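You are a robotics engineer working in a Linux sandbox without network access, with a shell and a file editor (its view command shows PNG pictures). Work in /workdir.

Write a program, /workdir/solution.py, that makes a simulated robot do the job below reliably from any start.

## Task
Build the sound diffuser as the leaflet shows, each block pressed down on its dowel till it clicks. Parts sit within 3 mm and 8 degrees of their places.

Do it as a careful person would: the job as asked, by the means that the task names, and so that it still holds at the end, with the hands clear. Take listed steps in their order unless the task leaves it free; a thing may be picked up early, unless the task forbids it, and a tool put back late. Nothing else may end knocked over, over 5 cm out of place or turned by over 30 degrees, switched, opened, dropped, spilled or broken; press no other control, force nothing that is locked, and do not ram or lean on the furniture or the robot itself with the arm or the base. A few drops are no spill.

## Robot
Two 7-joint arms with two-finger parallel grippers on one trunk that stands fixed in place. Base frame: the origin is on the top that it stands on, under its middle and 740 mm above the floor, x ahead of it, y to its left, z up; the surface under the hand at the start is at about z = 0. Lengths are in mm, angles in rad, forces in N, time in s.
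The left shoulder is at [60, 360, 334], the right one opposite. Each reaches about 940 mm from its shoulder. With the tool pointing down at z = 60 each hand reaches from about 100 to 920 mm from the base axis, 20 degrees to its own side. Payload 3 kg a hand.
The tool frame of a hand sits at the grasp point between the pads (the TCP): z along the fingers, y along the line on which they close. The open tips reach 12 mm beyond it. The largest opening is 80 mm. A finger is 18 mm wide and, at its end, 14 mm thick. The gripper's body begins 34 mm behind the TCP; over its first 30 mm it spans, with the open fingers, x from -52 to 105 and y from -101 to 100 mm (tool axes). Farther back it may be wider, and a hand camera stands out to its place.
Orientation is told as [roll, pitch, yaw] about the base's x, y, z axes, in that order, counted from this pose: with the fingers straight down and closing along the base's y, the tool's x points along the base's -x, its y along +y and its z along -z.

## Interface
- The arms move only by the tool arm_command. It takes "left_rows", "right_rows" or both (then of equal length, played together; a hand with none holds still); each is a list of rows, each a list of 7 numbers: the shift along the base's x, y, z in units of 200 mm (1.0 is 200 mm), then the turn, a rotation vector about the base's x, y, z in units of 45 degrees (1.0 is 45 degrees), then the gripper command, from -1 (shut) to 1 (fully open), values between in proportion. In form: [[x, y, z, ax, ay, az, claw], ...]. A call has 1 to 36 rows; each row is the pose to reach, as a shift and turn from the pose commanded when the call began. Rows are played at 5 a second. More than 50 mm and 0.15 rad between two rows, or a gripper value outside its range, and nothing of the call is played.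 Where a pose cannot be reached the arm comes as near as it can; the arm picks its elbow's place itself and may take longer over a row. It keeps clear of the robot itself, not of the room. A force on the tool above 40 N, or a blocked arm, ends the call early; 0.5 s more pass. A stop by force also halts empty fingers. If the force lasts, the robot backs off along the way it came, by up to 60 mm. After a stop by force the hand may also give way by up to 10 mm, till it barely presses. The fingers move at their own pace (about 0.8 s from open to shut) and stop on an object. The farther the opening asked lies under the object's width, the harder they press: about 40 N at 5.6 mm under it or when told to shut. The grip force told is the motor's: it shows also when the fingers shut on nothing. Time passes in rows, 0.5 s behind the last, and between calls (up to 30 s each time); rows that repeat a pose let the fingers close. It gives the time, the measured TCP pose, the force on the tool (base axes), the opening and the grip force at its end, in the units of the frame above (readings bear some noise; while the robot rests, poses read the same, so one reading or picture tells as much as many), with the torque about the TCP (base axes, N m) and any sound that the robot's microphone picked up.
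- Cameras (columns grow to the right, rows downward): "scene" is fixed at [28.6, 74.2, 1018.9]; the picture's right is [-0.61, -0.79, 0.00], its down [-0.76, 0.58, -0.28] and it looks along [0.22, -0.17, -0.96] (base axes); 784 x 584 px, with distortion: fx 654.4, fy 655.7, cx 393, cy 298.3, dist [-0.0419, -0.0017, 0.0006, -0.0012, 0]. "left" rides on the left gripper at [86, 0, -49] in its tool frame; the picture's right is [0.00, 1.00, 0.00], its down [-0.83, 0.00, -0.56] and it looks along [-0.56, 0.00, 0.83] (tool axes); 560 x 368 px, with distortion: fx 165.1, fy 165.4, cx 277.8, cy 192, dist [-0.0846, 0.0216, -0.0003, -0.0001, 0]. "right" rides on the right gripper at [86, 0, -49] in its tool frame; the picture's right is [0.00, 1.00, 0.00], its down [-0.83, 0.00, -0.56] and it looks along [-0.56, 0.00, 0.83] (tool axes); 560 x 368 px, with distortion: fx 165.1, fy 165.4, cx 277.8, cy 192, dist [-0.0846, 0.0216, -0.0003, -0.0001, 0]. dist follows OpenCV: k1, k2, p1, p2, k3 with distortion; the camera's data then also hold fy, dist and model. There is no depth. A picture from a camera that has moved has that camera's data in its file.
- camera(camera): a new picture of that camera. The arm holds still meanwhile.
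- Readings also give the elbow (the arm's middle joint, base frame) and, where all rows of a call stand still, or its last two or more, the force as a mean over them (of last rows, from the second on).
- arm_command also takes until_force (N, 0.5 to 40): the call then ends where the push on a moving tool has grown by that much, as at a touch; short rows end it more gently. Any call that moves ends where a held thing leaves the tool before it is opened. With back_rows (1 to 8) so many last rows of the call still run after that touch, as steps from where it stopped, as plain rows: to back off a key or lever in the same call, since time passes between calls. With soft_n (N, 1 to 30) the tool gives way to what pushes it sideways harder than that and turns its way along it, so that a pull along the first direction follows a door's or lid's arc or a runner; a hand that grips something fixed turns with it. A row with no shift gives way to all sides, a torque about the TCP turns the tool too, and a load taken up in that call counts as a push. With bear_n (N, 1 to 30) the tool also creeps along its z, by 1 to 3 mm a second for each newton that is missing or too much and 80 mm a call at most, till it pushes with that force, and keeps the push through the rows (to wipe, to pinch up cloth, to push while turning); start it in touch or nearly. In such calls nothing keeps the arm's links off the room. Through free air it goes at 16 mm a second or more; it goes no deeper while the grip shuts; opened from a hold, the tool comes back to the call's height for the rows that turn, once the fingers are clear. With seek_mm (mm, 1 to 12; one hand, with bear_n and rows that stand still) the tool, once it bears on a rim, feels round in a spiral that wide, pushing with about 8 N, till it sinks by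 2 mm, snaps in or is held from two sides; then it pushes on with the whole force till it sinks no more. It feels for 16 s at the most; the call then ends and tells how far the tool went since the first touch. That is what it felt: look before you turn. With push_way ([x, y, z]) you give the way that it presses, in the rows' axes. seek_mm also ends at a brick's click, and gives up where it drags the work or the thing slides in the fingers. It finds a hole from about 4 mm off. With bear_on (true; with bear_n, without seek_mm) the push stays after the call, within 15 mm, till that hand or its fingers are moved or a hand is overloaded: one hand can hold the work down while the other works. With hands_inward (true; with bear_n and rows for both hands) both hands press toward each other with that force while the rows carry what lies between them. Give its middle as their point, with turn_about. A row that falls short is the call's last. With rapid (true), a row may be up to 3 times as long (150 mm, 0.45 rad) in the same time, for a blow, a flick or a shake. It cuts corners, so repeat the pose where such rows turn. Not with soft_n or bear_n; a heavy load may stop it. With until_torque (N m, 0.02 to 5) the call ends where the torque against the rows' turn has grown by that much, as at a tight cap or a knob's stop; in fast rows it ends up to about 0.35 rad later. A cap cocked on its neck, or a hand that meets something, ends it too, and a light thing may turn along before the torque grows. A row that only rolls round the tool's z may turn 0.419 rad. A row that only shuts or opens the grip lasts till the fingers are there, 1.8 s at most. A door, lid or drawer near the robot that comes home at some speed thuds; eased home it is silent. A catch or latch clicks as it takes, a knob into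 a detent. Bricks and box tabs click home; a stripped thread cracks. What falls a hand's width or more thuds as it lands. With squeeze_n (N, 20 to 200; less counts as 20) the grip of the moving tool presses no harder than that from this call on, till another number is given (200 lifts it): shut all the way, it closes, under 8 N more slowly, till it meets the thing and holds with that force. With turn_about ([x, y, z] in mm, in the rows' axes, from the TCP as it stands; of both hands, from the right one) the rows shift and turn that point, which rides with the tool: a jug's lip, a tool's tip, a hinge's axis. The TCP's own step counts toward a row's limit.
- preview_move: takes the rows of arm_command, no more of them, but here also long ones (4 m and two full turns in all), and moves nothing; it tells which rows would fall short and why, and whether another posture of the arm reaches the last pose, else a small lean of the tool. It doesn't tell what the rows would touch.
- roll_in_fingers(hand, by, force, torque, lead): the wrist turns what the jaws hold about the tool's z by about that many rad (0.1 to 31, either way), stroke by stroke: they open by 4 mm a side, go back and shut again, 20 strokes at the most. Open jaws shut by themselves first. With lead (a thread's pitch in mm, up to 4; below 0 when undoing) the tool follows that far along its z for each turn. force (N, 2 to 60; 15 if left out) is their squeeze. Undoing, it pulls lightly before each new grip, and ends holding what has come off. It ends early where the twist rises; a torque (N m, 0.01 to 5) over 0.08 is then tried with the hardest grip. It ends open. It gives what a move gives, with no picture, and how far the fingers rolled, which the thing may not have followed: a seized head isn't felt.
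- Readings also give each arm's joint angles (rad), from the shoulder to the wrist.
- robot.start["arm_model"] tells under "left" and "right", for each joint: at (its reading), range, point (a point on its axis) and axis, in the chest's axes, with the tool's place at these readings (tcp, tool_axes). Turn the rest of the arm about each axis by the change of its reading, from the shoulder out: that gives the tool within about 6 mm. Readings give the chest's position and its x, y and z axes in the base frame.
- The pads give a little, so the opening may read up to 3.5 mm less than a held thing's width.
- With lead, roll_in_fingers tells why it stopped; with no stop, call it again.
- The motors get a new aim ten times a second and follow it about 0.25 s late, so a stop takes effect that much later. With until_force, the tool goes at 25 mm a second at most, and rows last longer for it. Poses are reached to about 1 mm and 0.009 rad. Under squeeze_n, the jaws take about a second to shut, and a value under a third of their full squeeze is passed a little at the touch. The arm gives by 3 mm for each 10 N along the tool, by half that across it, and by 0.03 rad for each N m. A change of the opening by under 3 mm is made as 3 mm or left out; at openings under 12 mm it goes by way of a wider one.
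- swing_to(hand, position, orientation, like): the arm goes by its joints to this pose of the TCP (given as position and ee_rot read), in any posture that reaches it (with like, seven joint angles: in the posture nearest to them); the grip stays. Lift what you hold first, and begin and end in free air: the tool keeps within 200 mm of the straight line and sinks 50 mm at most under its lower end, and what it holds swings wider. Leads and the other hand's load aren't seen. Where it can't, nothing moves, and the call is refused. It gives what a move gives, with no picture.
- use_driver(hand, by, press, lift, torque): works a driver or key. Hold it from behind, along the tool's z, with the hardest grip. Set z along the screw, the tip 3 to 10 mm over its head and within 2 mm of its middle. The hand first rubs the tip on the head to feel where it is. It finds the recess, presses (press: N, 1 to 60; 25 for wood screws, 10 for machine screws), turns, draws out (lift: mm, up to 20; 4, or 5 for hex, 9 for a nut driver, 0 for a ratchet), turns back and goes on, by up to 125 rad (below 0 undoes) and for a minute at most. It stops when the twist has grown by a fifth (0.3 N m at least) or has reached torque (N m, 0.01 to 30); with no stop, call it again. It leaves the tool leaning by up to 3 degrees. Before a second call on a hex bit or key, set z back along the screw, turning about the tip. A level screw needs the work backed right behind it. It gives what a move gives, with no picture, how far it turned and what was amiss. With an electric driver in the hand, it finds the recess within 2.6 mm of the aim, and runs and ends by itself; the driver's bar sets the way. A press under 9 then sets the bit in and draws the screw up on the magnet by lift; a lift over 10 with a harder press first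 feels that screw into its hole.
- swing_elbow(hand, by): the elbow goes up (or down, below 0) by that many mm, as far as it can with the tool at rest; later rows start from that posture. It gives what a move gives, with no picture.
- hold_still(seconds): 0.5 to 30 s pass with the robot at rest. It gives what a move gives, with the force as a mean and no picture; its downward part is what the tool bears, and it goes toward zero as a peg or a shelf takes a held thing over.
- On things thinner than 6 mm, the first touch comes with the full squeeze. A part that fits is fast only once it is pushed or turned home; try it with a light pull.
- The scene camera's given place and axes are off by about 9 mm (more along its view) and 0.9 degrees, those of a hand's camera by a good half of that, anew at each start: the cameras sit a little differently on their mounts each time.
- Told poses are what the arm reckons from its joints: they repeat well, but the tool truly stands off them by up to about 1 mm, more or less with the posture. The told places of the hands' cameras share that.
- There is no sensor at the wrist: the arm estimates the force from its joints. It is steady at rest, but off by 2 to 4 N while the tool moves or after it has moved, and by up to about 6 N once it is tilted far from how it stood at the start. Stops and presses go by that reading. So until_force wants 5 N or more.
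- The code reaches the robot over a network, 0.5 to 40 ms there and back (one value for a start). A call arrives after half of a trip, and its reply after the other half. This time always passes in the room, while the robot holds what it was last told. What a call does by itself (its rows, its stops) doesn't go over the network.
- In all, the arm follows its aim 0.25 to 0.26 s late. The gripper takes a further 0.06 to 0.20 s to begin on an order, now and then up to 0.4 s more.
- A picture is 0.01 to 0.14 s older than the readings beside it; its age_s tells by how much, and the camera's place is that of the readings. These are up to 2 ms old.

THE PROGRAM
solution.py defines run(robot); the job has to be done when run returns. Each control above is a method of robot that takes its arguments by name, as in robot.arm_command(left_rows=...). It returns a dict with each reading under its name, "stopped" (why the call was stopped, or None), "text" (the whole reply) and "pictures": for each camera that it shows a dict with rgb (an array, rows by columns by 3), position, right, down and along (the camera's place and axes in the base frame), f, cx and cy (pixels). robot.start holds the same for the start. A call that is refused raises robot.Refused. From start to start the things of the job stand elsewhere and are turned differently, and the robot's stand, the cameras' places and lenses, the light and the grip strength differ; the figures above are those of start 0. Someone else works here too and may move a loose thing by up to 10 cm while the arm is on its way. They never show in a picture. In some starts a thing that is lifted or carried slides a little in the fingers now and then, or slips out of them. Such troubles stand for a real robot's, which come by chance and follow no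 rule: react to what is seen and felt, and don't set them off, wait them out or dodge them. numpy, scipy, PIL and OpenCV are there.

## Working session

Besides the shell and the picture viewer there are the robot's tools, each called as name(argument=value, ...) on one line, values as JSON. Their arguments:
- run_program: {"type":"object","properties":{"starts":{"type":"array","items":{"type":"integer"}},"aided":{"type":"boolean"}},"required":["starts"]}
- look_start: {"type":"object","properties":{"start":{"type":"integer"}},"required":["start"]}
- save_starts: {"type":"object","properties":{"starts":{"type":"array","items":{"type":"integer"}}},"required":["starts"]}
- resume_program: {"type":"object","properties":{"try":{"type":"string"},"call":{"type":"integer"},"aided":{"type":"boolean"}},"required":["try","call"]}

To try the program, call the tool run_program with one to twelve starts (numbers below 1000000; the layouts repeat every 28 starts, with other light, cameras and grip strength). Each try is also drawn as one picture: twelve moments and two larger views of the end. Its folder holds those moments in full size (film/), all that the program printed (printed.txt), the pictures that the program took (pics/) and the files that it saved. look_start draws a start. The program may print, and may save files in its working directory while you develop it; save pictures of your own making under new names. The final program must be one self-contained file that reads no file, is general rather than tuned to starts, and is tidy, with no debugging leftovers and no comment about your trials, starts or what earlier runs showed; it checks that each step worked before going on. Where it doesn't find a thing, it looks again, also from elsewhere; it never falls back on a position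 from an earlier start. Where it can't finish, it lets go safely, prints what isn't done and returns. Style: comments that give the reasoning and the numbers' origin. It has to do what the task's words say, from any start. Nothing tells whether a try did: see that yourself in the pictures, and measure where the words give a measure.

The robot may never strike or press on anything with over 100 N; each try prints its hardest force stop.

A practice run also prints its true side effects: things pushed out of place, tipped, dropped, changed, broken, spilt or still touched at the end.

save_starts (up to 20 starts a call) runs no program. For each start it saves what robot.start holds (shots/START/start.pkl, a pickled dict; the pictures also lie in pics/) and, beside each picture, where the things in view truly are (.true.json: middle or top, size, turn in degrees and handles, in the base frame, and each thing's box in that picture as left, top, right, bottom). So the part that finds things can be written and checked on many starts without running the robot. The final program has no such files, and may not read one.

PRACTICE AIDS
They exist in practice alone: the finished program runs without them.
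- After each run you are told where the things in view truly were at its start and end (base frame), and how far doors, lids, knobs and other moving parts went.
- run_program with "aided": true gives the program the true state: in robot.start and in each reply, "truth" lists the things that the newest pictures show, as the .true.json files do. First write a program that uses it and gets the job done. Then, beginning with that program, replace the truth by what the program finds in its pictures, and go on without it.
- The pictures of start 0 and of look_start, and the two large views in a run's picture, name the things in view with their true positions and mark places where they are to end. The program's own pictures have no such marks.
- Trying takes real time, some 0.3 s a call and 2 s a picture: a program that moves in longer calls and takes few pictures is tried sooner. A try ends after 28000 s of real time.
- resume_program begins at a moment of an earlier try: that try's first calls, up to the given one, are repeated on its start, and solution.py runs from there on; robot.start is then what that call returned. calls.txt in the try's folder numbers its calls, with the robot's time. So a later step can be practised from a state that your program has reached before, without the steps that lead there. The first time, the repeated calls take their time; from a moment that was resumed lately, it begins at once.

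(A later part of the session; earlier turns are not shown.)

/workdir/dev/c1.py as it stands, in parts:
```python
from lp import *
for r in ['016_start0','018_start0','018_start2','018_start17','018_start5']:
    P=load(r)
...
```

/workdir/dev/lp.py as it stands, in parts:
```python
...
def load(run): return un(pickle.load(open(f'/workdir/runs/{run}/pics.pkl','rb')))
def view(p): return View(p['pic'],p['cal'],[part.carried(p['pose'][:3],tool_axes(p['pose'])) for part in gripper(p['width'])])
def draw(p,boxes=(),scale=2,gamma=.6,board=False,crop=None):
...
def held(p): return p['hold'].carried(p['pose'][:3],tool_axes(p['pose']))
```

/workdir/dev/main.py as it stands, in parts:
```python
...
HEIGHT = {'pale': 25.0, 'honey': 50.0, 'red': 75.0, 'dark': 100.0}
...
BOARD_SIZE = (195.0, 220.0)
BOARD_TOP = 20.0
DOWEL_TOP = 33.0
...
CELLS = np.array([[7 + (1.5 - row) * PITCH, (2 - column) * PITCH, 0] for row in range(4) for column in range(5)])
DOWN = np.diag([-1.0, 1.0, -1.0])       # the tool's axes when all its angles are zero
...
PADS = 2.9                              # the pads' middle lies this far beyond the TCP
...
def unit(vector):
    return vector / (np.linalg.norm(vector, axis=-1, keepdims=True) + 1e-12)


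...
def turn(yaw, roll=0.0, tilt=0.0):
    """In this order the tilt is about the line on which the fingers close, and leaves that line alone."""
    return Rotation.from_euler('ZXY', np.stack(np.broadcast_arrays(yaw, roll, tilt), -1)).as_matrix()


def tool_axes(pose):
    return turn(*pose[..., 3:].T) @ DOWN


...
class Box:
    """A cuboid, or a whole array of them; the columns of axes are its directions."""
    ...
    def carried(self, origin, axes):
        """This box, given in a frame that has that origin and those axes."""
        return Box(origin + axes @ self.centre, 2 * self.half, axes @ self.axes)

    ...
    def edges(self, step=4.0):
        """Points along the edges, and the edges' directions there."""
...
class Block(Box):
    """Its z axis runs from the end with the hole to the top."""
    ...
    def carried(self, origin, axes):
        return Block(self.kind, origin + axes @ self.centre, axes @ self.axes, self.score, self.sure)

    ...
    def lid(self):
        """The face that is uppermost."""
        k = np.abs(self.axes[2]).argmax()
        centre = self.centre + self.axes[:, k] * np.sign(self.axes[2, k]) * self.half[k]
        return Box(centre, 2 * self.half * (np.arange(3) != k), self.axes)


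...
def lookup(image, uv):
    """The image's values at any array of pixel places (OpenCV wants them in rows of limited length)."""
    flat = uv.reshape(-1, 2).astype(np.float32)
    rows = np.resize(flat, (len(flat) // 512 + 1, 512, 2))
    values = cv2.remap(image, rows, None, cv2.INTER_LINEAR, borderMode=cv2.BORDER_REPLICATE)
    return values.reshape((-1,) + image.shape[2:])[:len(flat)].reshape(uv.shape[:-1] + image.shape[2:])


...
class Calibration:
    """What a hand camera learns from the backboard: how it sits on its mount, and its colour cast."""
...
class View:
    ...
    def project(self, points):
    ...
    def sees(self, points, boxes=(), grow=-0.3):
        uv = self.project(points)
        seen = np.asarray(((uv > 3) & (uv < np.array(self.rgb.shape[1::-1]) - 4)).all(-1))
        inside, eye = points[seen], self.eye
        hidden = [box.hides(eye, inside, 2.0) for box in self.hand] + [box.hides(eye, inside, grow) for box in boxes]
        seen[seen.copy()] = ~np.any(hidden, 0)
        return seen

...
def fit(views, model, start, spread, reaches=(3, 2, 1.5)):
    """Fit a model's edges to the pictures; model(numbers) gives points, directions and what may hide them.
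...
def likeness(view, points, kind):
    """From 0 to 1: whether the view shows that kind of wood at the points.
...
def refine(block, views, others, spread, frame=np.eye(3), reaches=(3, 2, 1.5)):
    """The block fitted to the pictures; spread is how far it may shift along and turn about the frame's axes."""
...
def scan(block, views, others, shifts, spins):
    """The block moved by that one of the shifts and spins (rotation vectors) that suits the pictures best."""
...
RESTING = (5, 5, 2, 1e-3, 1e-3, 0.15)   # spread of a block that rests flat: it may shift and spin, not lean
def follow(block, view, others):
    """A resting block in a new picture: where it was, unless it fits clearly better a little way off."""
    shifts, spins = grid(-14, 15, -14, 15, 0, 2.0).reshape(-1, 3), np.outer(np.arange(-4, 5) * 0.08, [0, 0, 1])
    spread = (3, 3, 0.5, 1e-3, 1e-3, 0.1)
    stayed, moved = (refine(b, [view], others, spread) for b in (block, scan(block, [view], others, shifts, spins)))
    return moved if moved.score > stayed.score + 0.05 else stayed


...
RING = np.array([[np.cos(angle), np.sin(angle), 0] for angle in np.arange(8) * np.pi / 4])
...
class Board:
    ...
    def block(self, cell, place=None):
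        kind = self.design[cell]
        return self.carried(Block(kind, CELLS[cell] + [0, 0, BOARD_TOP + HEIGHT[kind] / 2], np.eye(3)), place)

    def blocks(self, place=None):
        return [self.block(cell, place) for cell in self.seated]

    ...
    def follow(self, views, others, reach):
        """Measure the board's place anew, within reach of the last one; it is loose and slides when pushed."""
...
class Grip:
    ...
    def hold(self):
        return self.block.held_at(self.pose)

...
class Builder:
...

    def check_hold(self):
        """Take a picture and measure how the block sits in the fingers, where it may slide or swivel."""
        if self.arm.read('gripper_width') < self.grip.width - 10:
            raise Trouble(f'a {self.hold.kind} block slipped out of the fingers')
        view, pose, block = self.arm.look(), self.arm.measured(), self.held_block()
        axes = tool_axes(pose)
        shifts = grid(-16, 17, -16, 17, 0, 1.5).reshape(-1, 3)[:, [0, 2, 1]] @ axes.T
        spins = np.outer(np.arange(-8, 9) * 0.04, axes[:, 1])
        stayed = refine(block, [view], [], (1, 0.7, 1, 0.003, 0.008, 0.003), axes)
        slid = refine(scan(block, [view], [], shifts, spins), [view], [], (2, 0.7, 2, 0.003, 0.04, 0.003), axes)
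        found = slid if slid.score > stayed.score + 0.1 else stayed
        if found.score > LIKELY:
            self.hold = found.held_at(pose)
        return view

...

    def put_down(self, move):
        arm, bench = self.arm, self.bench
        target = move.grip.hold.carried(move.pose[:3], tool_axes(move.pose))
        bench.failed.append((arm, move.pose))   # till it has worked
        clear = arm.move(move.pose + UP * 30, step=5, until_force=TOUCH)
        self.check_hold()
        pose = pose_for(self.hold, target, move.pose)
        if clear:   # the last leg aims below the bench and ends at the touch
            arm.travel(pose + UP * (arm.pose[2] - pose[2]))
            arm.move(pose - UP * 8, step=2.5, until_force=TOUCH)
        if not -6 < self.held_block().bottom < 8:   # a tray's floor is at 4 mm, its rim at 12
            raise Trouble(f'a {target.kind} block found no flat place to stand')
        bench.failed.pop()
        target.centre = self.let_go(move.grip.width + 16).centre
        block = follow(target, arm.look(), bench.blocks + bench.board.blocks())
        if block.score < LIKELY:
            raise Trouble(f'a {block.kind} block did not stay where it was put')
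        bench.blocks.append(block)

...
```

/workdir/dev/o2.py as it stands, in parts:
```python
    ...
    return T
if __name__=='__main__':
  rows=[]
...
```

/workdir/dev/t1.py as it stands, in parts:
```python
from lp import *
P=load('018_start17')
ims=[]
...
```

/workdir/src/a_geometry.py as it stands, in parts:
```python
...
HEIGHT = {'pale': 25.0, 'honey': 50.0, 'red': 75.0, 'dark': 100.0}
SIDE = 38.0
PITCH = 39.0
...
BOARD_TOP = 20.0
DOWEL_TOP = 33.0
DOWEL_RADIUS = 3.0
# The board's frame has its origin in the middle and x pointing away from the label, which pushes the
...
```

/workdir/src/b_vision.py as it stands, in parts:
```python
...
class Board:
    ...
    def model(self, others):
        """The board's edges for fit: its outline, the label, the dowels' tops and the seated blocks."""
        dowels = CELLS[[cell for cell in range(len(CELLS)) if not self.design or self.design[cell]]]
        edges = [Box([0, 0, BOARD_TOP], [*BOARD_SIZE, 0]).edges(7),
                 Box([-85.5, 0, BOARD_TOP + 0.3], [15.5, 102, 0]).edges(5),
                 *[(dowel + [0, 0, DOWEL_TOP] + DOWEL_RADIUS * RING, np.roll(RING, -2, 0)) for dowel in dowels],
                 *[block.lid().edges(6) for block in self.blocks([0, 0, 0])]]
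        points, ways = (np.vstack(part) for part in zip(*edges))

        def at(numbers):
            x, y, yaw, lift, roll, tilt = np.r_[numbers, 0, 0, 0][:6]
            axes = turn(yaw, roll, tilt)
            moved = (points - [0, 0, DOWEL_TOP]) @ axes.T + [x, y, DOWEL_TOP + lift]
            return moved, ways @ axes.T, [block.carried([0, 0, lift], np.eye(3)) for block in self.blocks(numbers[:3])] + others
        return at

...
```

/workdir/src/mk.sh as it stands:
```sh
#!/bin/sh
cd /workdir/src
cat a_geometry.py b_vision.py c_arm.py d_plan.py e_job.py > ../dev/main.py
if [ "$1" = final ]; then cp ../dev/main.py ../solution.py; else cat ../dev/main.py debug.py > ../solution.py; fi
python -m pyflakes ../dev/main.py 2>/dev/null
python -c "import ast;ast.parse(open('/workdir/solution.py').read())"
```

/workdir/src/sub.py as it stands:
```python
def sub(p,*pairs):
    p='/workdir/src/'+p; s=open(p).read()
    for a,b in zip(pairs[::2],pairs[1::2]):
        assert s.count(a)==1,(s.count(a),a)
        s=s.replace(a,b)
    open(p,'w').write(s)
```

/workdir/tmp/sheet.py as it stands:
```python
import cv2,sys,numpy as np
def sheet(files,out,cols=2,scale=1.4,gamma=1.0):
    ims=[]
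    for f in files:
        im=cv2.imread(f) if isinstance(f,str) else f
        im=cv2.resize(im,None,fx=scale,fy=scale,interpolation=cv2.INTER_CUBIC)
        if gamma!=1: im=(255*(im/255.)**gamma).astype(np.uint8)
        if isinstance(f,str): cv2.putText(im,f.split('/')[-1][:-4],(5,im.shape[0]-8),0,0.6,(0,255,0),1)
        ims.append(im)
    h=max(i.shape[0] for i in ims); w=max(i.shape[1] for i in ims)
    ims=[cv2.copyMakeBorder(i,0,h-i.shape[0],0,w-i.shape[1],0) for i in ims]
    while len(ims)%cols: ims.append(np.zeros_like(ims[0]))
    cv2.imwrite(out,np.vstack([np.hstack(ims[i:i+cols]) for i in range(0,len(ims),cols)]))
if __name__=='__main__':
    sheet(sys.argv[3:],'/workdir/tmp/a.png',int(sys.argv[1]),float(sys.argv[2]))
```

View /workdir/tmp/a.png

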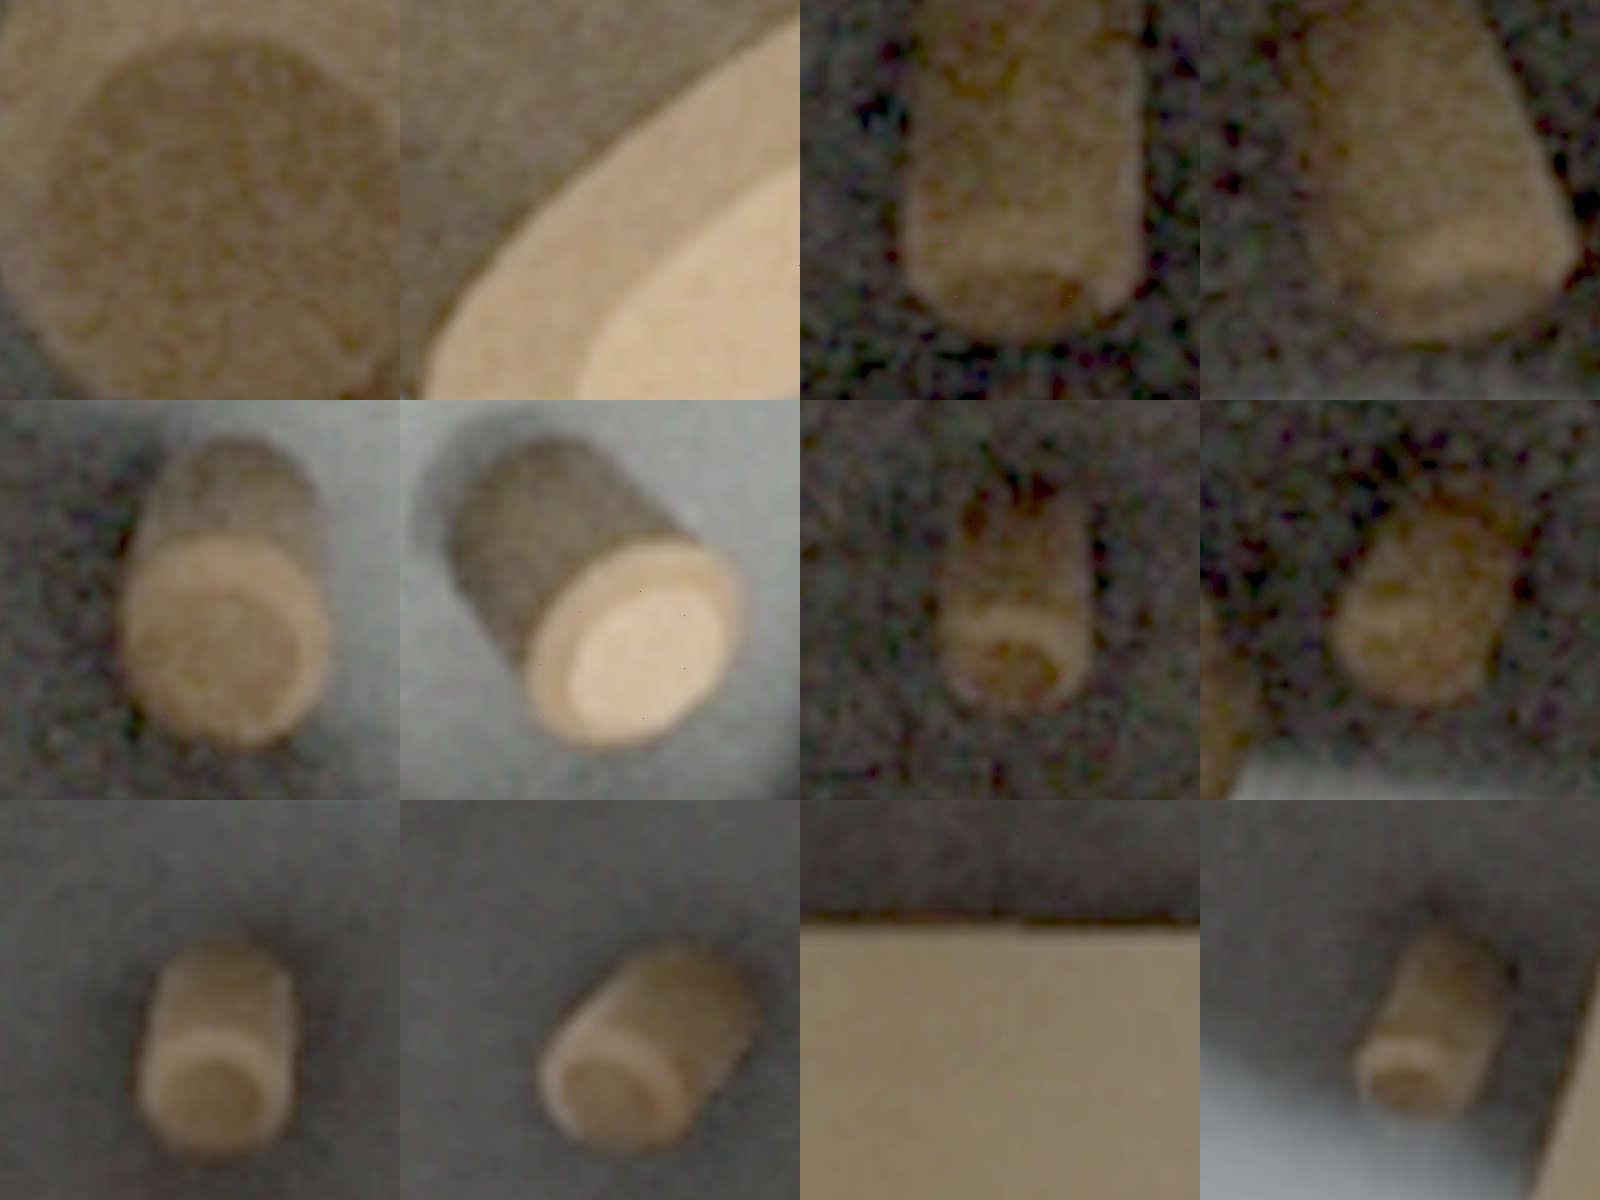

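```bash
cd /workdir/dev; cat > d1.py <<'E'
from lp import *
R=np.array([[np.cos(a),np.sin(a),0] for a in np.arange(16)*np.pi/8]); T=np.roll(R,-4,0)
out=[]
for r in ('018_start2','018_start17','018_start5','016_start0'):
  P=load(r)
  for i,p in enumerate(P):
    if p['by'] not in('check_hold','_let') or p['up']=='put_down' or p['pose'][2]>75 or len(p['board'].seated)>7: continue
    v=view(p); b=p['board']; oth=p['blocks']+[held(p)]
    if not b.follow([v],oth,6): continue
    cells=CELLS[[c for c in range(20) if b.design[c] and c not in b.seated]]
    eye=(v.eye-[*b.place[:2],0])@turn(b.place[2])
    cells=cells[np.linalg.norm(cells+[0,0,33]-eye,axis=1)<90]
    if len(cells)<3: continue
    lat=unit(np.cross(cells-eye,[0,0,1]))
    base=b.model(oth)
    def model(n):
        x,y,yaw,lift,r1,z1,r2,z2,zb=n
        pts=[];ws=[]
        for c,l in zip(cells,lat):
            for s in(1,-1):
                for z in (23,25,27,29): pts.append(c+s*r1*l+[0,0,z]); ws.append([0,0,1])
            near=R@(eye-c)*1.>0
            pts+=list((c+r1*R+[0,0,z1])[near]); ws+=list(T[near])
            pts+=list((c+r1*R+[0,0,zb])[near]); ws+=list(T[near])
            pts+=list(c+r2*R+[0,0,z2]); ws+=list(T)
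        A=turn(yaw); p0,w0=Box([0,0,20],[*BOARD_SIZE,0]).edges(7)
        return np.vstack([pts,p0])@A.T+[x,y,lift],np.vstack([ws,w0])@A.T,b.blocks([x,y,yaw])+oth
    n,a=fit([v],model,[*b.place,0,3.8,32,2.8,33,20],[2,2,.02,1.5,.7,1,.7,1,.01],(3,3,2,2,1.5))
    print(r,i,len(cells),n[:3]-b.place,n[3:],'%.2f'%a); out.append(n[3:])
print(np.median(out,0))
E
python d1.py | tail -32
```

```text
018_start2 25 11 [ 0.78 -0.73  0.01] [ 0.41  3.95 32.39  2.72 33.65 20.  ] 0.46
018_start2 26 11 [ 0.55 -0.93  0.01] [ 0.18  4.03 32.48  2.72 33.68 20.  ] 0.44
018_start2 27 11 [1.2  0.33 0.  ] [ 0.19  3.99 32.04  2.82 33.32 20.  ] 0.34
018_start2 28 9 [ 0.69 -0.19  0.  ] [ 0.12  3.89 31.95  2.84 33.15 20.  ] 0.14
018_start2 29 8 [-0.06 -0.26  0.  ] [ 0.16  3.83 31.95  2.8  33.03 20.  ] 0.17
018_start2 30 10 [-0.1  -0.18  0.  ] [ 0.2   4.08 31.82  2.81 32.65 20.  ] 0.16
018_start2 47 3 [0.26 0.02 0.  ] [-0.07  3.91 32.27  2.84 33.76 20.  ] 0.60
018_start2 59 3 [0.03 0.5  0.  ] [-0.07  3.97 31.82  3.09 33.11 20.  ] 0.42
018_start17 26 7 [1.11 0.63 0.  ] [-0.22  3.91 32.67  3.98 32.85 20.  ] 0.70
018_start17 32 5 [ 0.83 -0.64 -0.  ] [ 0.78  3.97 32.12  2.86 33.71 20.  ] 0.62
018_start17 33 5 [ 0.19 -0.79 -0.  ] [ 0.22  4.04 32.06  2.83 33.51 20.  ] 0.56
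018_start17 34 7 [ 0.12 -0.2  -0.  ] [-0.01  3.84 31.86  2.76 33.23 20.  ] 0.37
018_start17 56 3 [ 0.33  0.81 -0.  ] [-1.05  3.87 31.88  3.05 33.49 20.  ] 0.52
018_start17 67 5 [ 0.7 -0.6 -0. ] [ 0.8   4.03 32.69  4.01 32.72 20.  ] 0.65
018_start17 68 7 [0.2  0.87 0.01] [ 0.84  4.01 32.55  2.8  33.81 20.  ] 0.55
018_start5 26 7 [0.81 0.21 0.  ] [-0.12  3.92 32.52  2.81 34.   20.  ] 0.53
018_start5 33 3 [ 0.4  -0.16  0.  ] [-0.13  4.06 32.69  2.78 34.25 20.  ] 0.55
016_start0 18 5 [ 0.59 -0.33  0.  ] [ 0.19  4.04 32.89  2.74 34.   20.  ] 0.62
[ 0.17  3.97 32.19  2.82 33.5  20.  ]
```

```bash
cd /workdir/dev; cat > d2.py <<'E'
from lp import *
import main,copy,re
RUNS={r:load(r) for r in ('018_start2','018_start17','018_start5')}
def mk(rings,lids=True):
    def model(self,others):
        dowels = CELLS[[cell for cell in range(len(CELLS)) if not self.design or self.design[cell]]]
        edges = [Box([0, 0, BOARD_TOP], [*BOARD_SIZE, 0]).edges(7), Box([-85.5, 0, BOARD_TOP + 0.3], [15.5, 102, 0]).edges(5),
                 *[(dowel + [0, 0, z] + r * RING, np.roll(RING, -2, 0)) for dowel in dowels for r,z in rings],
                 *[(block.lid() if lids else block).edges(6) for block in self.blocks([0, 0, 0])]]
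        points, ways = (np.vstack(part) for part in zip(*edges))
        def at(numbers):
            x, y, yaw, lift, roll, tilt = np.r_[numbers, 0, 0, 0][:6]
            axes = turn(yaw, roll, tilt)
            moved = (points - [0, 0, DOWEL_TOP]) @ axes.T + [x, y, DOWEL_TOP + lift]
            return moved, ways @ axes.T, [block.carried([0, 0, lift], np.eye(3)) for block in self.blocks(numbers[:3])] + others
        return at
    return model
def recal(P):
    for a in ('right','left'):
        ps=[p for p in P[:14] if p['arm']==a]; cal=ps[0]['cal']; vs=[view(p) for p in ps][1:]
        o=Board(P[14]['board'].place).model([])
        def model(n): cal.mount=n[3:]; return o(n[:3])
        m0=cal.mount.copy()
        n,ag=fit(vs,model,[*P[14]['board'].place,*m0],[5,5,.03,7,7,7,.01,.01,.01],(3,2,2,1.5,1.5)); cal.mount=n[3:]
        for p in P:
            if p['arm']==a: p['cal']=cal
        print('   ',a,n[:3]*[1,1,57.3],n[3:6],n[6:]*1e3,'%.2f'%ag)
def bias(P):
    out=[]
    for p in P:
        if p['by']!='_let': continue
        v=view(p); b=copy.deepcopy(p['board']); h=held(p); ax=tool_axes(p['pose'])
        c=min((c for c in range(20) if b.design[c] and c not in b.seated),key=lambda c:np.linalg.norm(b.block(c).centre-h.centre))
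        if np.linalg.norm(b.block(c).centre-h.centre)>8 and len(b.seated)>0: continue
        b.follow([v],p['blocks']+[h],12)
        f=refine(h,[v],b.blocks(),(1,.7,1,.003,.008,.003),ax)
        out.append([HEIGHT[h.kind],*((f.centre-b.block(c).centre)@turn(p['pose'][3])@DOWN),f.score])
    return np.array(out)
if __name__=='__main__':
  for rings,lids in (([(3,33)],True),([(4,32.8)],True),([(4,32.8),(2.8,34)],True),([(4,32.8)],False)):
    Board.model=mk(rings,lids); print(rings,lids); al=[]
    for r,P in RUNS.items():
        recal(P); o=bias(P); al.append(o)
    al=np.vstack(al)
    for k in (25,50,75,100): s=al[al[:,0]==k]; print('  ',k,len(s),s[:,1:].mean(0),s[:,1:4].std(0))
E
time python d2.py
```

```text
[(3, 33)] True
    right [247.87  39.89   0.39] [0.45 1.22 0.88] [-7.75 -6.21 -3.99] 0.51
    left [247.37  40.61   0.6 ] [1.7  2.54 1.16] [-1.8  -5.49 -6.43] 0.58
    right [267.37 -57.23  -1.23] [ 2.85  5.85 -4.15] [ 3.56 -1.07  3.88] 0.59
    left [266.4  -57.82  -1.3 ] [ 6.08  4.86 -0.73] [ 2.82  3.86 -0.81] 0.58
    right [261.64 -63.59   0.22] [ 6.24  8.31 -1.43] [ 2.6   4.49 -4.65] 0.56
    left [262.94 -62.15   0.56] [-0.01 -2.2  -9.34] [ -8.32  -2.3  -15.17] 0.55
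   25 11 [-0.62 -0.14 -0.12  0.6 ] [0.77 0.57 0.66]
   50 15 [-0.34 -0.   -0.28  0.76] [0.48 0.36 0.48]
   75 12 [-0.67 -0.05 -0.29  0.64] [0.43 0.14 0.32]
   100 15 [-1.   -0.03  0.19  0.59] [0.44 0.27 0.47]
[(4, 32.8)] True
    right [247.83  40.17   0.64] [0.2  1.33 0.86] [-7.83 -4.27 -6.67] 0.43
    left [247.15  40.78   0.77] [0.76 1.55 1.19] [-4.1  -2.44 -7.89] 0.47
    right [267.15 -57.56  -1.38] [ 3.53  5.96 -4.41] [ 3.7  -4.04  5.21] 0.48
    left [266.13 -58.    -1.44] [ 6.56  4.68 -0.97] [ 2.48  1.98 -1.57] 0.50
    right [261.54 -63.51   0.35] [ 6.23  8.73 -1.2 ] [ 3.9   4.89 -4.91] 0.51
    left [262.82 -62.     0.83] [-1.01 -1.83 -9.38] [ -6.95   1.47 -17.74] 0.50
   25 11 [-0.61  0.05 -0.14  0.6 ] [0.52 0.3  0.68]
   50 15 [-0.39  0.03 -0.36  0.76] [0.6  0.25 0.46]
   75 12 [-0.79 -0.08 -0.2   0.63] [0.42 0.15 0.4 ]
   100 15 [-1.13  0.02  0.17  0.62] [0.45 0.38 0.6 ]
[(4, 32.8), (2.8, 34)] True
    right [247.86  39.96   0.45] [0.5  1.54 0.79] [-6.99 -5.84 -5.23] 0.46
    left [247.35  40.55   0.58] [1.67 2.84 1.03] [-1.17 -5.16 -6.72] 0.51
    right [267.26 -57.27  -1.26] [ 3.23  6.28 -4.35] [ 4.69 -2.52  4.34] 0.52
    left [266.36 -57.78  -1.29] [ 6.22  5.22 -0.85] [ 3.76  3.59 -1.18] 0.52
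    right [261.57 -63.42   0.27] [ 6.28  8.65 -1.52] [ 3.35  4.36 -4.61] 0.51
    left [262.93 -61.97   0.73] [-0.24 -1.9  -9.51] [ -7.88  -0.95 -16.83] 0.51
   25 11 [-0.7  -0.05 -0.32  0.6 ] [0.47 0.34 0.73]
   50 15 [-0.49  0.03 -0.5   0.76] [0.46 0.24 0.49]
   75 12 [-0.63 -0.06 -0.51  0.64] [0.57 0.12 0.31]
   100 15 [-0.94 -0.04  0.14  0.6 ] [0.5  0.23 0.63]
[(4, 32.8)] False
    right [247.83  40.15   0.65] [0.18 1.37 0.87] [-7.67 -4.17 -6.82] 0.43
    left [247.15  40.78   0.77] [0.76 1.58 1.2 ] [-3.99 -2.45 -7.82] 0.47
    right [267.13 -57.56  -1.4 ] [ 3.61  6.   -4.42] [ 3.79 -4.36  5.32] 0.48
    left [266.13 -58.    -1.43] [ 6.57  4.69 -0.94] [ 2.56  1.99 -1.57] 0.50
    right [261.54 -63.51   0.34] [ 6.26  8.73 -1.19] [ 3.92  4.77 -4.91] 0.51
    left [262.81 -61.99   0.84] [-1.07 -1.81 -9.38] [ -6.87   1.75 -18.02] 0.50
   25 11 [-0.53 -0.03 -0.14  0.6 ] [0.5  0.34 0.67]
   50 15 [-0.48  0.09 -0.36  0.76] [0.4  0.33 0.45]
   75 12 [-0.87 -0.06 -0.2   0.63] [0.45 0.1  0.4 ]
   100 15 [-1.17 -0.01  0.17  0.62] [0.31 0.34 0.6 ]
real	0m37.584s
user	0m36.743s
sys	0m0.928s
```

```bash
cd /workdir/dev; cat > d3.py <<'E'
from lp import *
res={k:[] for k in HEIGHT}
for r in ('018_start2','018_start17','018_start5','016_start0'):
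    P=load(r)
    for i in range(len(P)-2):
        if not all(P[i+k]['by']=='pick' for k in range(3)): continue
        p=P[i+2]; ts=[t for t in p['truth'] if 'wooden block' in t['name'] and t['tilt']<2]
        if not ts: continue
        t=min(ts,key=lambda t:np.linalg.norm(t['centre']-p['pose'][:3])); kind=t['name'].split()[0]
        if np.linalg.norm((t['centre']-p['pose'][:3])[:2])>14: continue
        b=min(p['blocks'],key=lambda b:np.linalg.norm(b.centre-t['centre'])); oth=[o for o in p['blocks'] if o is not b]+p['board'].blocks()
        vs=[view(P[i+k]) for k in range(3)]
        b=refine(Block(kind,t['centre'],turn(np.radians(t['yaw']))),vs,oth,RESTING)
        pts,ws=Box([0,0,0],2*b.half).edges()
        def model(n):
            h=b.half+[n[4],n[4],n[5]]; A=turn(n[3])@b.axes
            return b.centre+n[:3]+(pts/b.half*h)@A.T,ws@A.T,[Box(b.centre+n[:3],2*h,A),*oth]
        n,a=fit(vs,model,np.zeros(6),[2,2,2,.05,1,1],(2,1.5,1.5))
        F=turn(p['pose'][3])@DOWN
        if a>.6: res[kind].append([*((b.centre-t['centre'])@F),*((b.centre+n[:3]-t['centre'])@F),n[4],n[5],b.score,a])
for k,v in res.items(): print(k,len(v),np.median(v,0),np.std(v,0)[6:8])
E
time python d3.py
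```

```text
pale 15 [-0.53  0.23  0.09  0.06  0.09 -0.4  -0.21 -0.14  0.64  0.68] [0.11 0.16]
honey 20 [-1.13  0.15 -0.02 -0.59  0.14 -0.46 -0.25 -0.01  0.7   0.71] [0.11 0.15]
red 21 [-1.   -0.    0.36 -0.07 -0.02 -0.43 -0.27  0.06  0.73  0.77] [0.11 0.27]
dark 9 [-1.   -0.2  -0.08 -0.27 -0.24 -0.52 -0.24  0.29  0.75  0.77] [0.07 0.18]
real	0m13.006s
user	0m12.801s
sys	0m0.379s
```

```bash
cd /workdir/src; python - <<'E'
from sub import sub
sub('a_geometry.py','SIDE = 38.0','SIDE = 37.5')
E
./mk.sh; cd ../dev; cat >> lp.py <<'E'
_un=un
def un(o):
    x=_un(o)
    if isinstance(x,Block): x.half=np.array([SIDE,SIDE,HEIGHT[x.kind]])/2
    return x
E
sed -i 's/for rings,lids in (.*/for rings,lids in (([(3,33)],True),([(2.8,34)],True),([(4,32.8),(2.8,34)],True),([(3,33.7)],True),([(3,33.7)],False)):/' d2.py; time python d2.py
```

```text
[(3, 33)] True
    right [247.87  39.89   0.39] [0.45 1.22 0.88] [-7.75 -6.21 -3.99] 0.51
    left [247.37  40.61   0.6 ] [1.7  2.54 1.16] [-1.8  -5.49 -6.43] 0.58
    right [267.37 -57.23  -1.23] [ 2.85  5.85 -4.15] [ 3.56 -1.07  3.88] 0.59
    left [266.4  -57.82  -1.3 ] [ 6.08  4.86 -0.73] [ 2.82  3.86 -0.81] 0.58
    right [261.64 -63.59   0.22] [ 6.24  8.31 -1.43] [ 2.6   4.49 -4.65] 0.56
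    left [262.94 -62.15   0.56] [-0.01 -2.2  -9.34] [ -8.32  -2.3  -15.17] 0.55
   25 11 [-0.37 -0.07 -0.14  0.53] [0.91 0.49 0.79]
   50 15 [-0.02 -0.1  -0.53  0.69] [0.61 0.39 0.46]
   75 12 [-0.48 -0.11 -0.51  0.59] [0.5  0.18 0.38]
   100 15 [-0.87  0.02  0.04  0.55] [0.49 0.36 0.54]
[(2.8, 34)] True
    right [247.84  39.9    0.4 ] [0.53 1.45 0.77] [-7.16 -6.17 -4.63] 0.50
    left [247.39  40.55   0.59] [1.74 2.8  1.08] [-1.21 -5.46 -6.49] 0.56
    right [267.32 -57.26  -1.24] [ 3.12  6.22 -4.28] [ 4.56 -2.1   3.92] 0.57
    left [266.37 -57.77  -1.28] [ 6.21  5.24 -0.85] [ 3.83  3.6  -1.2 ] 0.57
    right [261.6  -63.65   0.21] [ 6.29  8.44 -1.54] [ 2.86  4.36 -4.61] 0.54
    left [262.94 -62.09   0.62] [ 0.05 -1.96 -9.45] [ -7.88  -2.09 -16.04] 0.54
   25 11 [-0.33  0.   -0.3   0.53] [0.81 0.42 0.85]
   50 15 [-0.07 -0.14 -0.68  0.69] [0.58 0.39 0.48]
   75 12 [-0.42 -0.12 -0.66  0.59] [0.59 0.21 0.34]
   100 15 [-0.66  0.07 -0.02  0.55] [0.92 0.41 0.67]
[(4, 32.8), (2.8, 34)] True
    right [247.86  39.96   0.44] [0.52 1.53 0.78] [-7.04 -5.97 -5.08] 0.47
    left [247.35  40.56   0.57] [1.7  2.9  1.05] [-0.94 -5.33 -6.58] 0.51
    right [267.26 -57.27  -1.26] [ 3.21  6.29 -4.34] [ 4.7  -2.43  4.28] 0.52
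    left [266.36 -57.78  -1.29] [ 6.2   5.25 -0.84] [ 3.83  3.69 -1.23] 0.53
    right [261.57 -63.42   0.26] [ 6.27  8.62 -1.53] [ 3.25  4.37 -4.6 ] 0.51
    left [262.92 -61.98   0.72] [-0.19 -1.91 -9.53] [ -7.92  -1.23 -16.62] 0.51
   25 11 [-0.58 -0.03 -0.34  0.53] [0.59 0.39 0.86]
   50 15 [-0.17 -0.13 -0.72  0.69] [0.5  0.32 0.47]
   75 12 [-0.42 -0.1  -0.72  0.59] [0.55 0.15 0.37]
   100 15 [-0.68  0.08 -0.06  0.55] [0.92 0.4  0.66]
[(3, 33.7)] True
    right [247.82  39.9    0.39] [0.57 1.52 0.74] [-7.03 -6.34 -4.43] 0.51
    left [247.34  40.56   0.61] [1.76 2.83 1.03] [-1.24 -5.59 -6.63] 0.57
    right [267.32 -57.25  -1.26] [ 2.98  6.19 -4.3 ] [ 4.42 -1.82  4.25] 0.58
    left [266.35 -57.77  -1.26] [ 6.11  5.18 -0.85] [ 3.68  4.04 -1.53] 0.58
    right [261.6  -63.54   0.25] [ 6.08  8.52 -1.5 ] [ 3.04  5.21 -4.73] 0.55
    left [262.93 -62.13   0.64] [ 0.14 -1.99 -9.46] [ -7.97  -2.25 -16.51] 0.54
   25 11 [-0.25  0.01 -0.3   0.53] [0.81 0.47 0.85]
   50 15 [-0.03 -0.12 -0.69  0.69] [0.65 0.39 0.48]
   75 12 [-0.39 -0.1  -0.69  0.6 ] [0.6  0.22 0.36]
   100 15 [-0.8   0.05 -0.02  0.55] [0.53 0.43 0.67]
[(3, 33.7)] False
    right [247.82  39.91   0.39] [0.58 1.52 0.73] [-7.02 -6.38 -4.37] 0.51
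    left [247.34  40.56   0.6 ] [1.76 2.82 1.02] [-1.25 -5.59 -6.65] 0.57
    right [267.31 -57.24  -1.26] [ 2.99  6.19 -4.3 ] [ 4.43 -1.79  4.25] 0.58
    left [266.35 -57.77  -1.26] [ 6.11  5.18 -0.85] [ 3.67  4.05 -1.56] 0.58
    right [261.59 -63.54   0.25] [ 6.07  8.53 -1.5 ] [ 3.08  5.26 -4.72] 0.55
    left [262.93 -62.13   0.63] [ 0.19 -1.99 -9.46] [ -8.02  -2.44 -16.43] 0.54
   25 11 [-0.31 -0.05 -0.3   0.52] [0.82 0.49 0.85]
   50 15 [-0.06 -0.04 -0.69  0.69] [0.43 0.35 0.48]
   75 12 [-0.58 -0.09 -0.69  0.59] [0.44 0.22 0.36]
   100 15 [-0.88 -0.04 -0.03  0.55] [0.39 0.29 0.66]
real	0m51.261s
user	0m50.315s
sys	0m1.128s
```

```bash
cd /workdir/runs; cat 01[1-8]*/trace.txt 2>/dev/null | grep -o " w [0-9.]*" | sort | uniq -c | awk '$1>0' | tr '\n' ';' | tr -s ' '; cd ../dev; cat > d4.py <<'E'
from lp import *
res={k:[] for k in HEIGHT}
for r in ('018_start2','018_start17','018_start5','016_start0'):
    P=load(r)
    for p in P:
        if p['by']!='check_hold' or p['pose'][2]<120: continue
        v=view(p); b=held(p); ax=tool_axes(p['pose']); o=[]
        for side in (37,37.5,38,38.5):
            b.half[:2]=side/2
            f=refine(b,[v],[],(2,.7,2,.003,.02,.003),ax,(3,2,1.5,1.5)); o+= [f.score]
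        if max(o)>.6: res[b.kind].append(o)
for k,v in res.items(): print(k,len(v),np.mean(v,0))
E
echo; python d4.py
```

```text
 3 w 0.0; 7 w 37.0; 8 w 37.1; 33 w 37.2; 78 w 37.3; 300 w 37.4; 34 w 37.5; 126 w 37.6; 145 w 37.7; 4 w 37.8; 9 w 41.4; 19 w 41.6; 18 w 41.7; 12 w 41.8; 4 w 42.0; 4 w 42.1; 21 w 42.2; 6 w 42.3; 13 w 42.4; 12 w 42.5; 1 w 42.7; 9 w 45.5; 24 w 46.0; 16 w 46.2; 10 w 46.3; 2 w 46.4; 1 w 47.6; 23 w 53.5; 88 w 53.6; 73 w 53.7; 79 w 53.9; 124 w 54.0; 10 w 54.1; 7 w 54.2; 6 w 54.3; 59 w 54.4; 19 w 54.5; 2 w 54.6; 14 w 79.4; 7 w 79.5; 18 w 79.6; 4 w 79.7; 35 w 79.9; 84 w 80.0; 133 w 80.1;
pale 26 [0.69 0.74 0.79 0.79]
honey 17 [0.72 0.79 0.81 0.79]
red 28 [0.79 0.82 0.83 0.8 ]
dark 34 [0.77 0.79 0.79 0.76]
```

```bash
cd /workdir/src; python - <<'E'
from sub import sub
sub('a_geometry.py','SIDE = 37.5','SIDE = 38.0','DOWEL_TOP = 33.0\nDOWEL_RADIUS = 3.0','DOWEL_TOP = 34.0\nDOWEL_RIMS = ((4.0, DOWEL_TOP - 1.2), (2.8, DOWEL_TOP))    # radius and height of the chamfer\'s two edges')
sub('b_vision.py','''*[(dowel + [0, 0, DOWEL_TOP] + DOWEL_RADIUS * RING, np.roll(RING, -2, 0)) for dowel in dowels],''','''*[(dowel + [0, 0, z] + radius * RING, np.roll(RING, -2, 0))
                   for dowel in dowels for radius, z in DOWEL_RIMS],''')
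E
./mk.sh; cd ../dev; cat > h1.py <<'E'
from lp import *
import time
data=[]
for r in ('018_start2','018_start17','018_start5','016_start0'):
    P=load(r); last=None
    for i,p in enumerate(P):
        if p['by']!='check_hold': continue
        b=held(p); ax=tool_axes(p['pose']); v=view(p)
        ts=[t for t in p['truth'] if b.kind in t['name'] and 'block' in t['name'] and np.linalg.norm(t['centre']-p['pose'][:3])<60]
        if not ts: continue
        t=min(ts,key=lambda t:np.linalg.norm(t['centre']-b.centre))
        best=None
        for a in np.arange(-.3,.31,.1):
            c=Block(b.kind,t['centre'],cv2.Rodrigues(ax[:,1]*a)[0]@b.axes); c.centre-=ax[:,1]*((c.centre-p['pose'][:3])@ax[:,1])
            f=refine(c,[v],[],(1,.7,1,.003,.05,.003),ax)
            if np.linalg.norm(f.centre-t['centre'])<3 and (best is None or f.score>best.score): best=f
        if best is not None and best.score>.35: data.append((r,i,p['pic'],p['cal'].mount,p['cal'].board_colour,p['pose'],p['width'],b.kind,best.centre,best.axes,best.score))
        else: print('skip',r,i)
pickle.dump(data,open('../data/hold.pkl','wb')); print(len(data),np.percentile([d[-1] for d in data],[0,5,25,50,75]))
E
time python h1.py
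```

```text
skip 018_start17 35
skip 016_start0 134
151 [0.36 0.49 0.71 0.78 0.84]
real	0m15.049s
user	0m14.701s
sys	0m0.532s
```

```bash
cd /workdir/dev; cat > h2.py <<'E'
from lp import *
import time
D=pickle.load(open('../data/hold.pkl','rb'))
def faces(block,view,others=()):
    pts=[]
    for k,s in itertools.product(range(3),(1,-1)):
        n=s*block.axes[:,k]
        if n@unit(view.eye-block.centre-n*block.half[k])>0.15:
            loc=np.array(list(itertools.product(*[[s*h] if j==k else np.linspace(3-h,h-3,7) for j,h in enumerate(block.half)])))
            pts.append(block.centre+loc@block.axes.T)
    pts=np.vstack(pts); return pts[view.sees(pts,others)]
def terms(b,v):
    pts=faces(b,v)
    if len(pts)<5: return b.score,0,1
    return b.score,likeness(v,pts,b.kind).mean(),np.linalg.norm(lookup(v.edge_map,v.project(pts)),axis=-1).mean()
def hyps(block,v,pose,K=4):
    ax=tool_axes(pose); pad=pose[:3]+ax[:,2]*PADS; fw=np.cross(ax[:,1],[0,0,1])
    shifts=np.array([fw*a+[0,0,-d] for a in np.arange(-4.5,4.6,1.5) for d in np.arange(-4.5,16,1.5)])
    out=[refine(block,[v],[],(1.5,.7,1.5,.003,.015,.003),ax)]
    for a in np.arange(-3,4)*.1:
        R=cv2.Rodrigues(ax[:,1]*a)[0]; c=Block(block.kind,pad+R@(block.centre-pad),R@block.axes)
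        out.append(refine(scan(c,[v],[],shifts,np.outer([-.033,0,.033],ax[:,1])),[v],[],(2,.7,2,.003,.04,.003),ax))
    return out
if __name__=='__main__':
    rng=np.random.default_rng(0); res=[]; t0=time.time()
    for r,i,pic,mount,col,pose,w,kind,c,A,sc in D:
        v=view(dict(pic=pic,cal=Calibration(mount,col),pose=pose,width=w)); ax=tool_axes(pose); pad=pose[:3]+ax[:,2]*PADS
        for mode in range(3):
            sh=[rng.normal(0,.7,3),rng.normal(0,1.3,3),rng.normal(0,1.3,3)+[0,0,rng.uniform(2,12)]][mode]; sh-=ax[:,1]*(sh@ax[:,1])
            R=cv2.Rodrigues(ax[:,1]*rng.normal(0,[.01,.04,.1][mode]))[0]
            prior=Block(kind,pad+R@(c-pad)+sh,R@A)
            H=hyps(prior,v,pose)
            bot=lambda b:b.centre-b.axes[:,2]*b.half[2]
            tb=Block(kind,c,A)
            res.append((r,i,mode,kind,[(*terms(h,v),np.linalg.norm(h.centre-prior.centre),np.linalg.norm(bot(h)-bot(tb))) for h in H]))
    pickle.dump(res,open('../tmp/h2.pkl','wb')); print(time.time()-t0)
E
time python h2.py; cat > h3.py <<'E'
import pickle,numpy as np
res=pickle.load(open('../tmp/h2.pkl','rb'))
H=np.array([r[4] for r in res]); mode=np.array([r[2] for r in res])
good=H[...,4]<1.5
print('oracle',[(~good.any(1))[mode==m].sum() for m in range(3)], 'good terms',np.percentile(H[good][:,:3],[1,10,50,90,99],axis=0).T.round(2),'bad',np.percentile(H[H[...,4]>4][:,:3],[1,10,50,90,99],axis=0).T.round(2),sep='\n')
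for name,s in dict(edge=H[...,0],wood=H[...,0]*(.5+H[...,1]),rough=H[...,0]-2*H[...,2],both=H[...,0]*(.5+.5*H[...,1])-2*H[...,2]).items():
  for m0 in (0,.03,.08):
    s2=s.copy(); s2[:,0]+=m0
    e=H[np.arange(len(H)),s2.argmax(1),4]
    print(name,m0,[((e>1.5)[mode==m].sum(),(e>4)[mode==m].sum()) for m in range(3)],np.median(e).round(2))
E
python h3.py | sed 's/np.int64//g'
```

```text
45.03704881668091
oracle
[(1), (8), (17)]
good terms
[[0.42 0.61 0.8  0.87 0.91]
 [0.04 0.55 0.88 0.97 1.  ]
 [0.06 0.08 0.14 0.19 0.32]]
bad
[[0.17 0.24 0.4  0.64 0.81]
 [0.04 0.53 0.82 0.98 1.  ]
 [0.03 0.07 0.15 0.25 0.33]]
edge 0 [((19), (9)), ((20), (10)), ((22), (12))] 0.37
edge 0.03 [((17), (9)), ((19), (10)), ((22), (12))] 0.36
edge 0.08 [((14), (9)), ((17), (9)), ((22), (12))] 0.36
wood 0 [((19), (9)), ((18), (9)), ((24), (15))] 0.37
wood 0.03 [((17), (9)), ((18), (9)), ((24), (15))] 0.36
wood 0.08 [((16), (9)), ((17), (9)), ((25), (16))] 0.36
rough 0 [((28), (16)), ((27), (15)), ((27), (18))] 0.39
rough 0.03 [((28), (16)), ((27), (15)), ((27), (18))] 0.38
rough 0.08 [((23), (15)), ((25), (14)), ((27), (18))] 0.37
both 0 [((28), (16)), ((29), (17)), ((31), (22))] 0.39
both 0.03 [((28), (16)), ((29), (17)), ((31), (22))] 0.38
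both 0.08 [((24), (16)), ((28), (17)), ((31), (22))] 0.37
real	0m45.624s
user	0m45.581s
sys	0m0.204s
```

```bash
cd /workdir/dev; cat > h4.py <<'E'
from h2 import *
res=pickle.load(open('../tmp/h2.pkl','rb')); ims=[]
for k,r in enumerate(res):
    if r[2]: continue
    H=np.array(r[4]); s=H[:,0].copy(); s[0]+=.08; j=s.argmax()
    if H[j,4]>1.5:
        rr,i,pic,mount,col,pose,w,kind,c,A,sc=D[k//3]; p=dict(pic=pic,cal=Calibration(mount,col),pose=pose,width=w)
        print(r[:4],'gt %.2f'%sc,H[0],j,H[j])
        if H[j,4]>3 and len(ims)<9:
            v=view(p); hs=hyps(Block(kind,c,A),v,pose); h=max(hs,key=lambda h:h.score)
            im=draw(p,[Block(kind,c,A)],2,crop=(150,90,410,330)); im2=draw(p,[h],2,crop=(150,90,410,330)); im[(im2!=im).any(2)&(im2[...,0]==0)]=(255,0,255); ims.append(im)
sheet(ims,'/workdir/tmp/a.png',3,1)
E
python h4.py
```

```text
('018_start17', 34, 0, 'pale') gt 0.36 [0.36 0.9  0.18 0.31 0.59] 1 [ 0.57  0.68  0.26 11.68 12.81]
('018_start17', 36, 0, 'pale') gt 0.49 [0.51 0.63 0.21 0.36 0.14] 2 [0.82 0.6  0.18 2.46 5.  ]
('018_start17', 37, 0, 'pale') gt 0.49 [0.5  0.66 0.17 1.03 0.42] 2 [0.74 0.69 0.16 3.56 5.2 ]
('018_start17', 38, 0, 'pale') gt 0.38 [0.39 0.55 0.16 0.32 1.2 ] 2 [0.77 0.64 0.13 1.04 4.26]
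('018_start17', 39, 0, 'pale') gt 0.63 [0.65 0.83 0.16 1.44 0.57] 3 [0.75 0.79 0.14 2.75 2.6 ]
('018_start17', 40, 0, 'pale') gt 0.46 [0.46 0.7  0.17 0.22 0.13] 2 [0.72 0.65 0.16 1.62 4.11]
('018_start17', 55, 0, 'pale') gt 0.45 [0.47 0.72 0.15 0.44 0.81] 1 [0.81 0.7  0.14 1.5  5.56]
('018_start17', 74, 0, 'honey') gt 0.40 [0.41 0.88 0.15 1.25 1.48] 5 [0.84 0.84 0.13 2.27 3.3 ]
('018_start17', 79, 0, 'honey') gt 0.36 [0.58 0.98 0.04 1.03 2.28] 3 [0.68 0.98 0.04 1.69 3.44]
('018_start17', 123, 0, 'honey') gt 0.51 [0.53 0.98 0.19 0.57 0.45] 5 [0.71 0.97 0.12 6.51 6.01]
('018_start5', 17, 0, 'pale') gt 0.70 [0.71 0.83 0.11 0.57 0.47] 4 [0.83 0.84 0.11 1.41 1.74]
('018_start5', 88, 0, 'honey') gt 0.51 [0.71 0.97 0.04 1.42 1.2 ] 2 [0.79 0.97 0.04 3.53 7.74]
('018_start5', 135, 0, 'honey') gt 0.42 [0.46 0.93 0.23 0.2  0.62] 5 [0.71 0.96 0.18 3.58 2.89]
('016_start0', 103, 0, 'honey') gt 0.63 [0.63 1.   0.25 0.34 0.59] 4 [0.79 1.   0.16 4.61 5.24]
```

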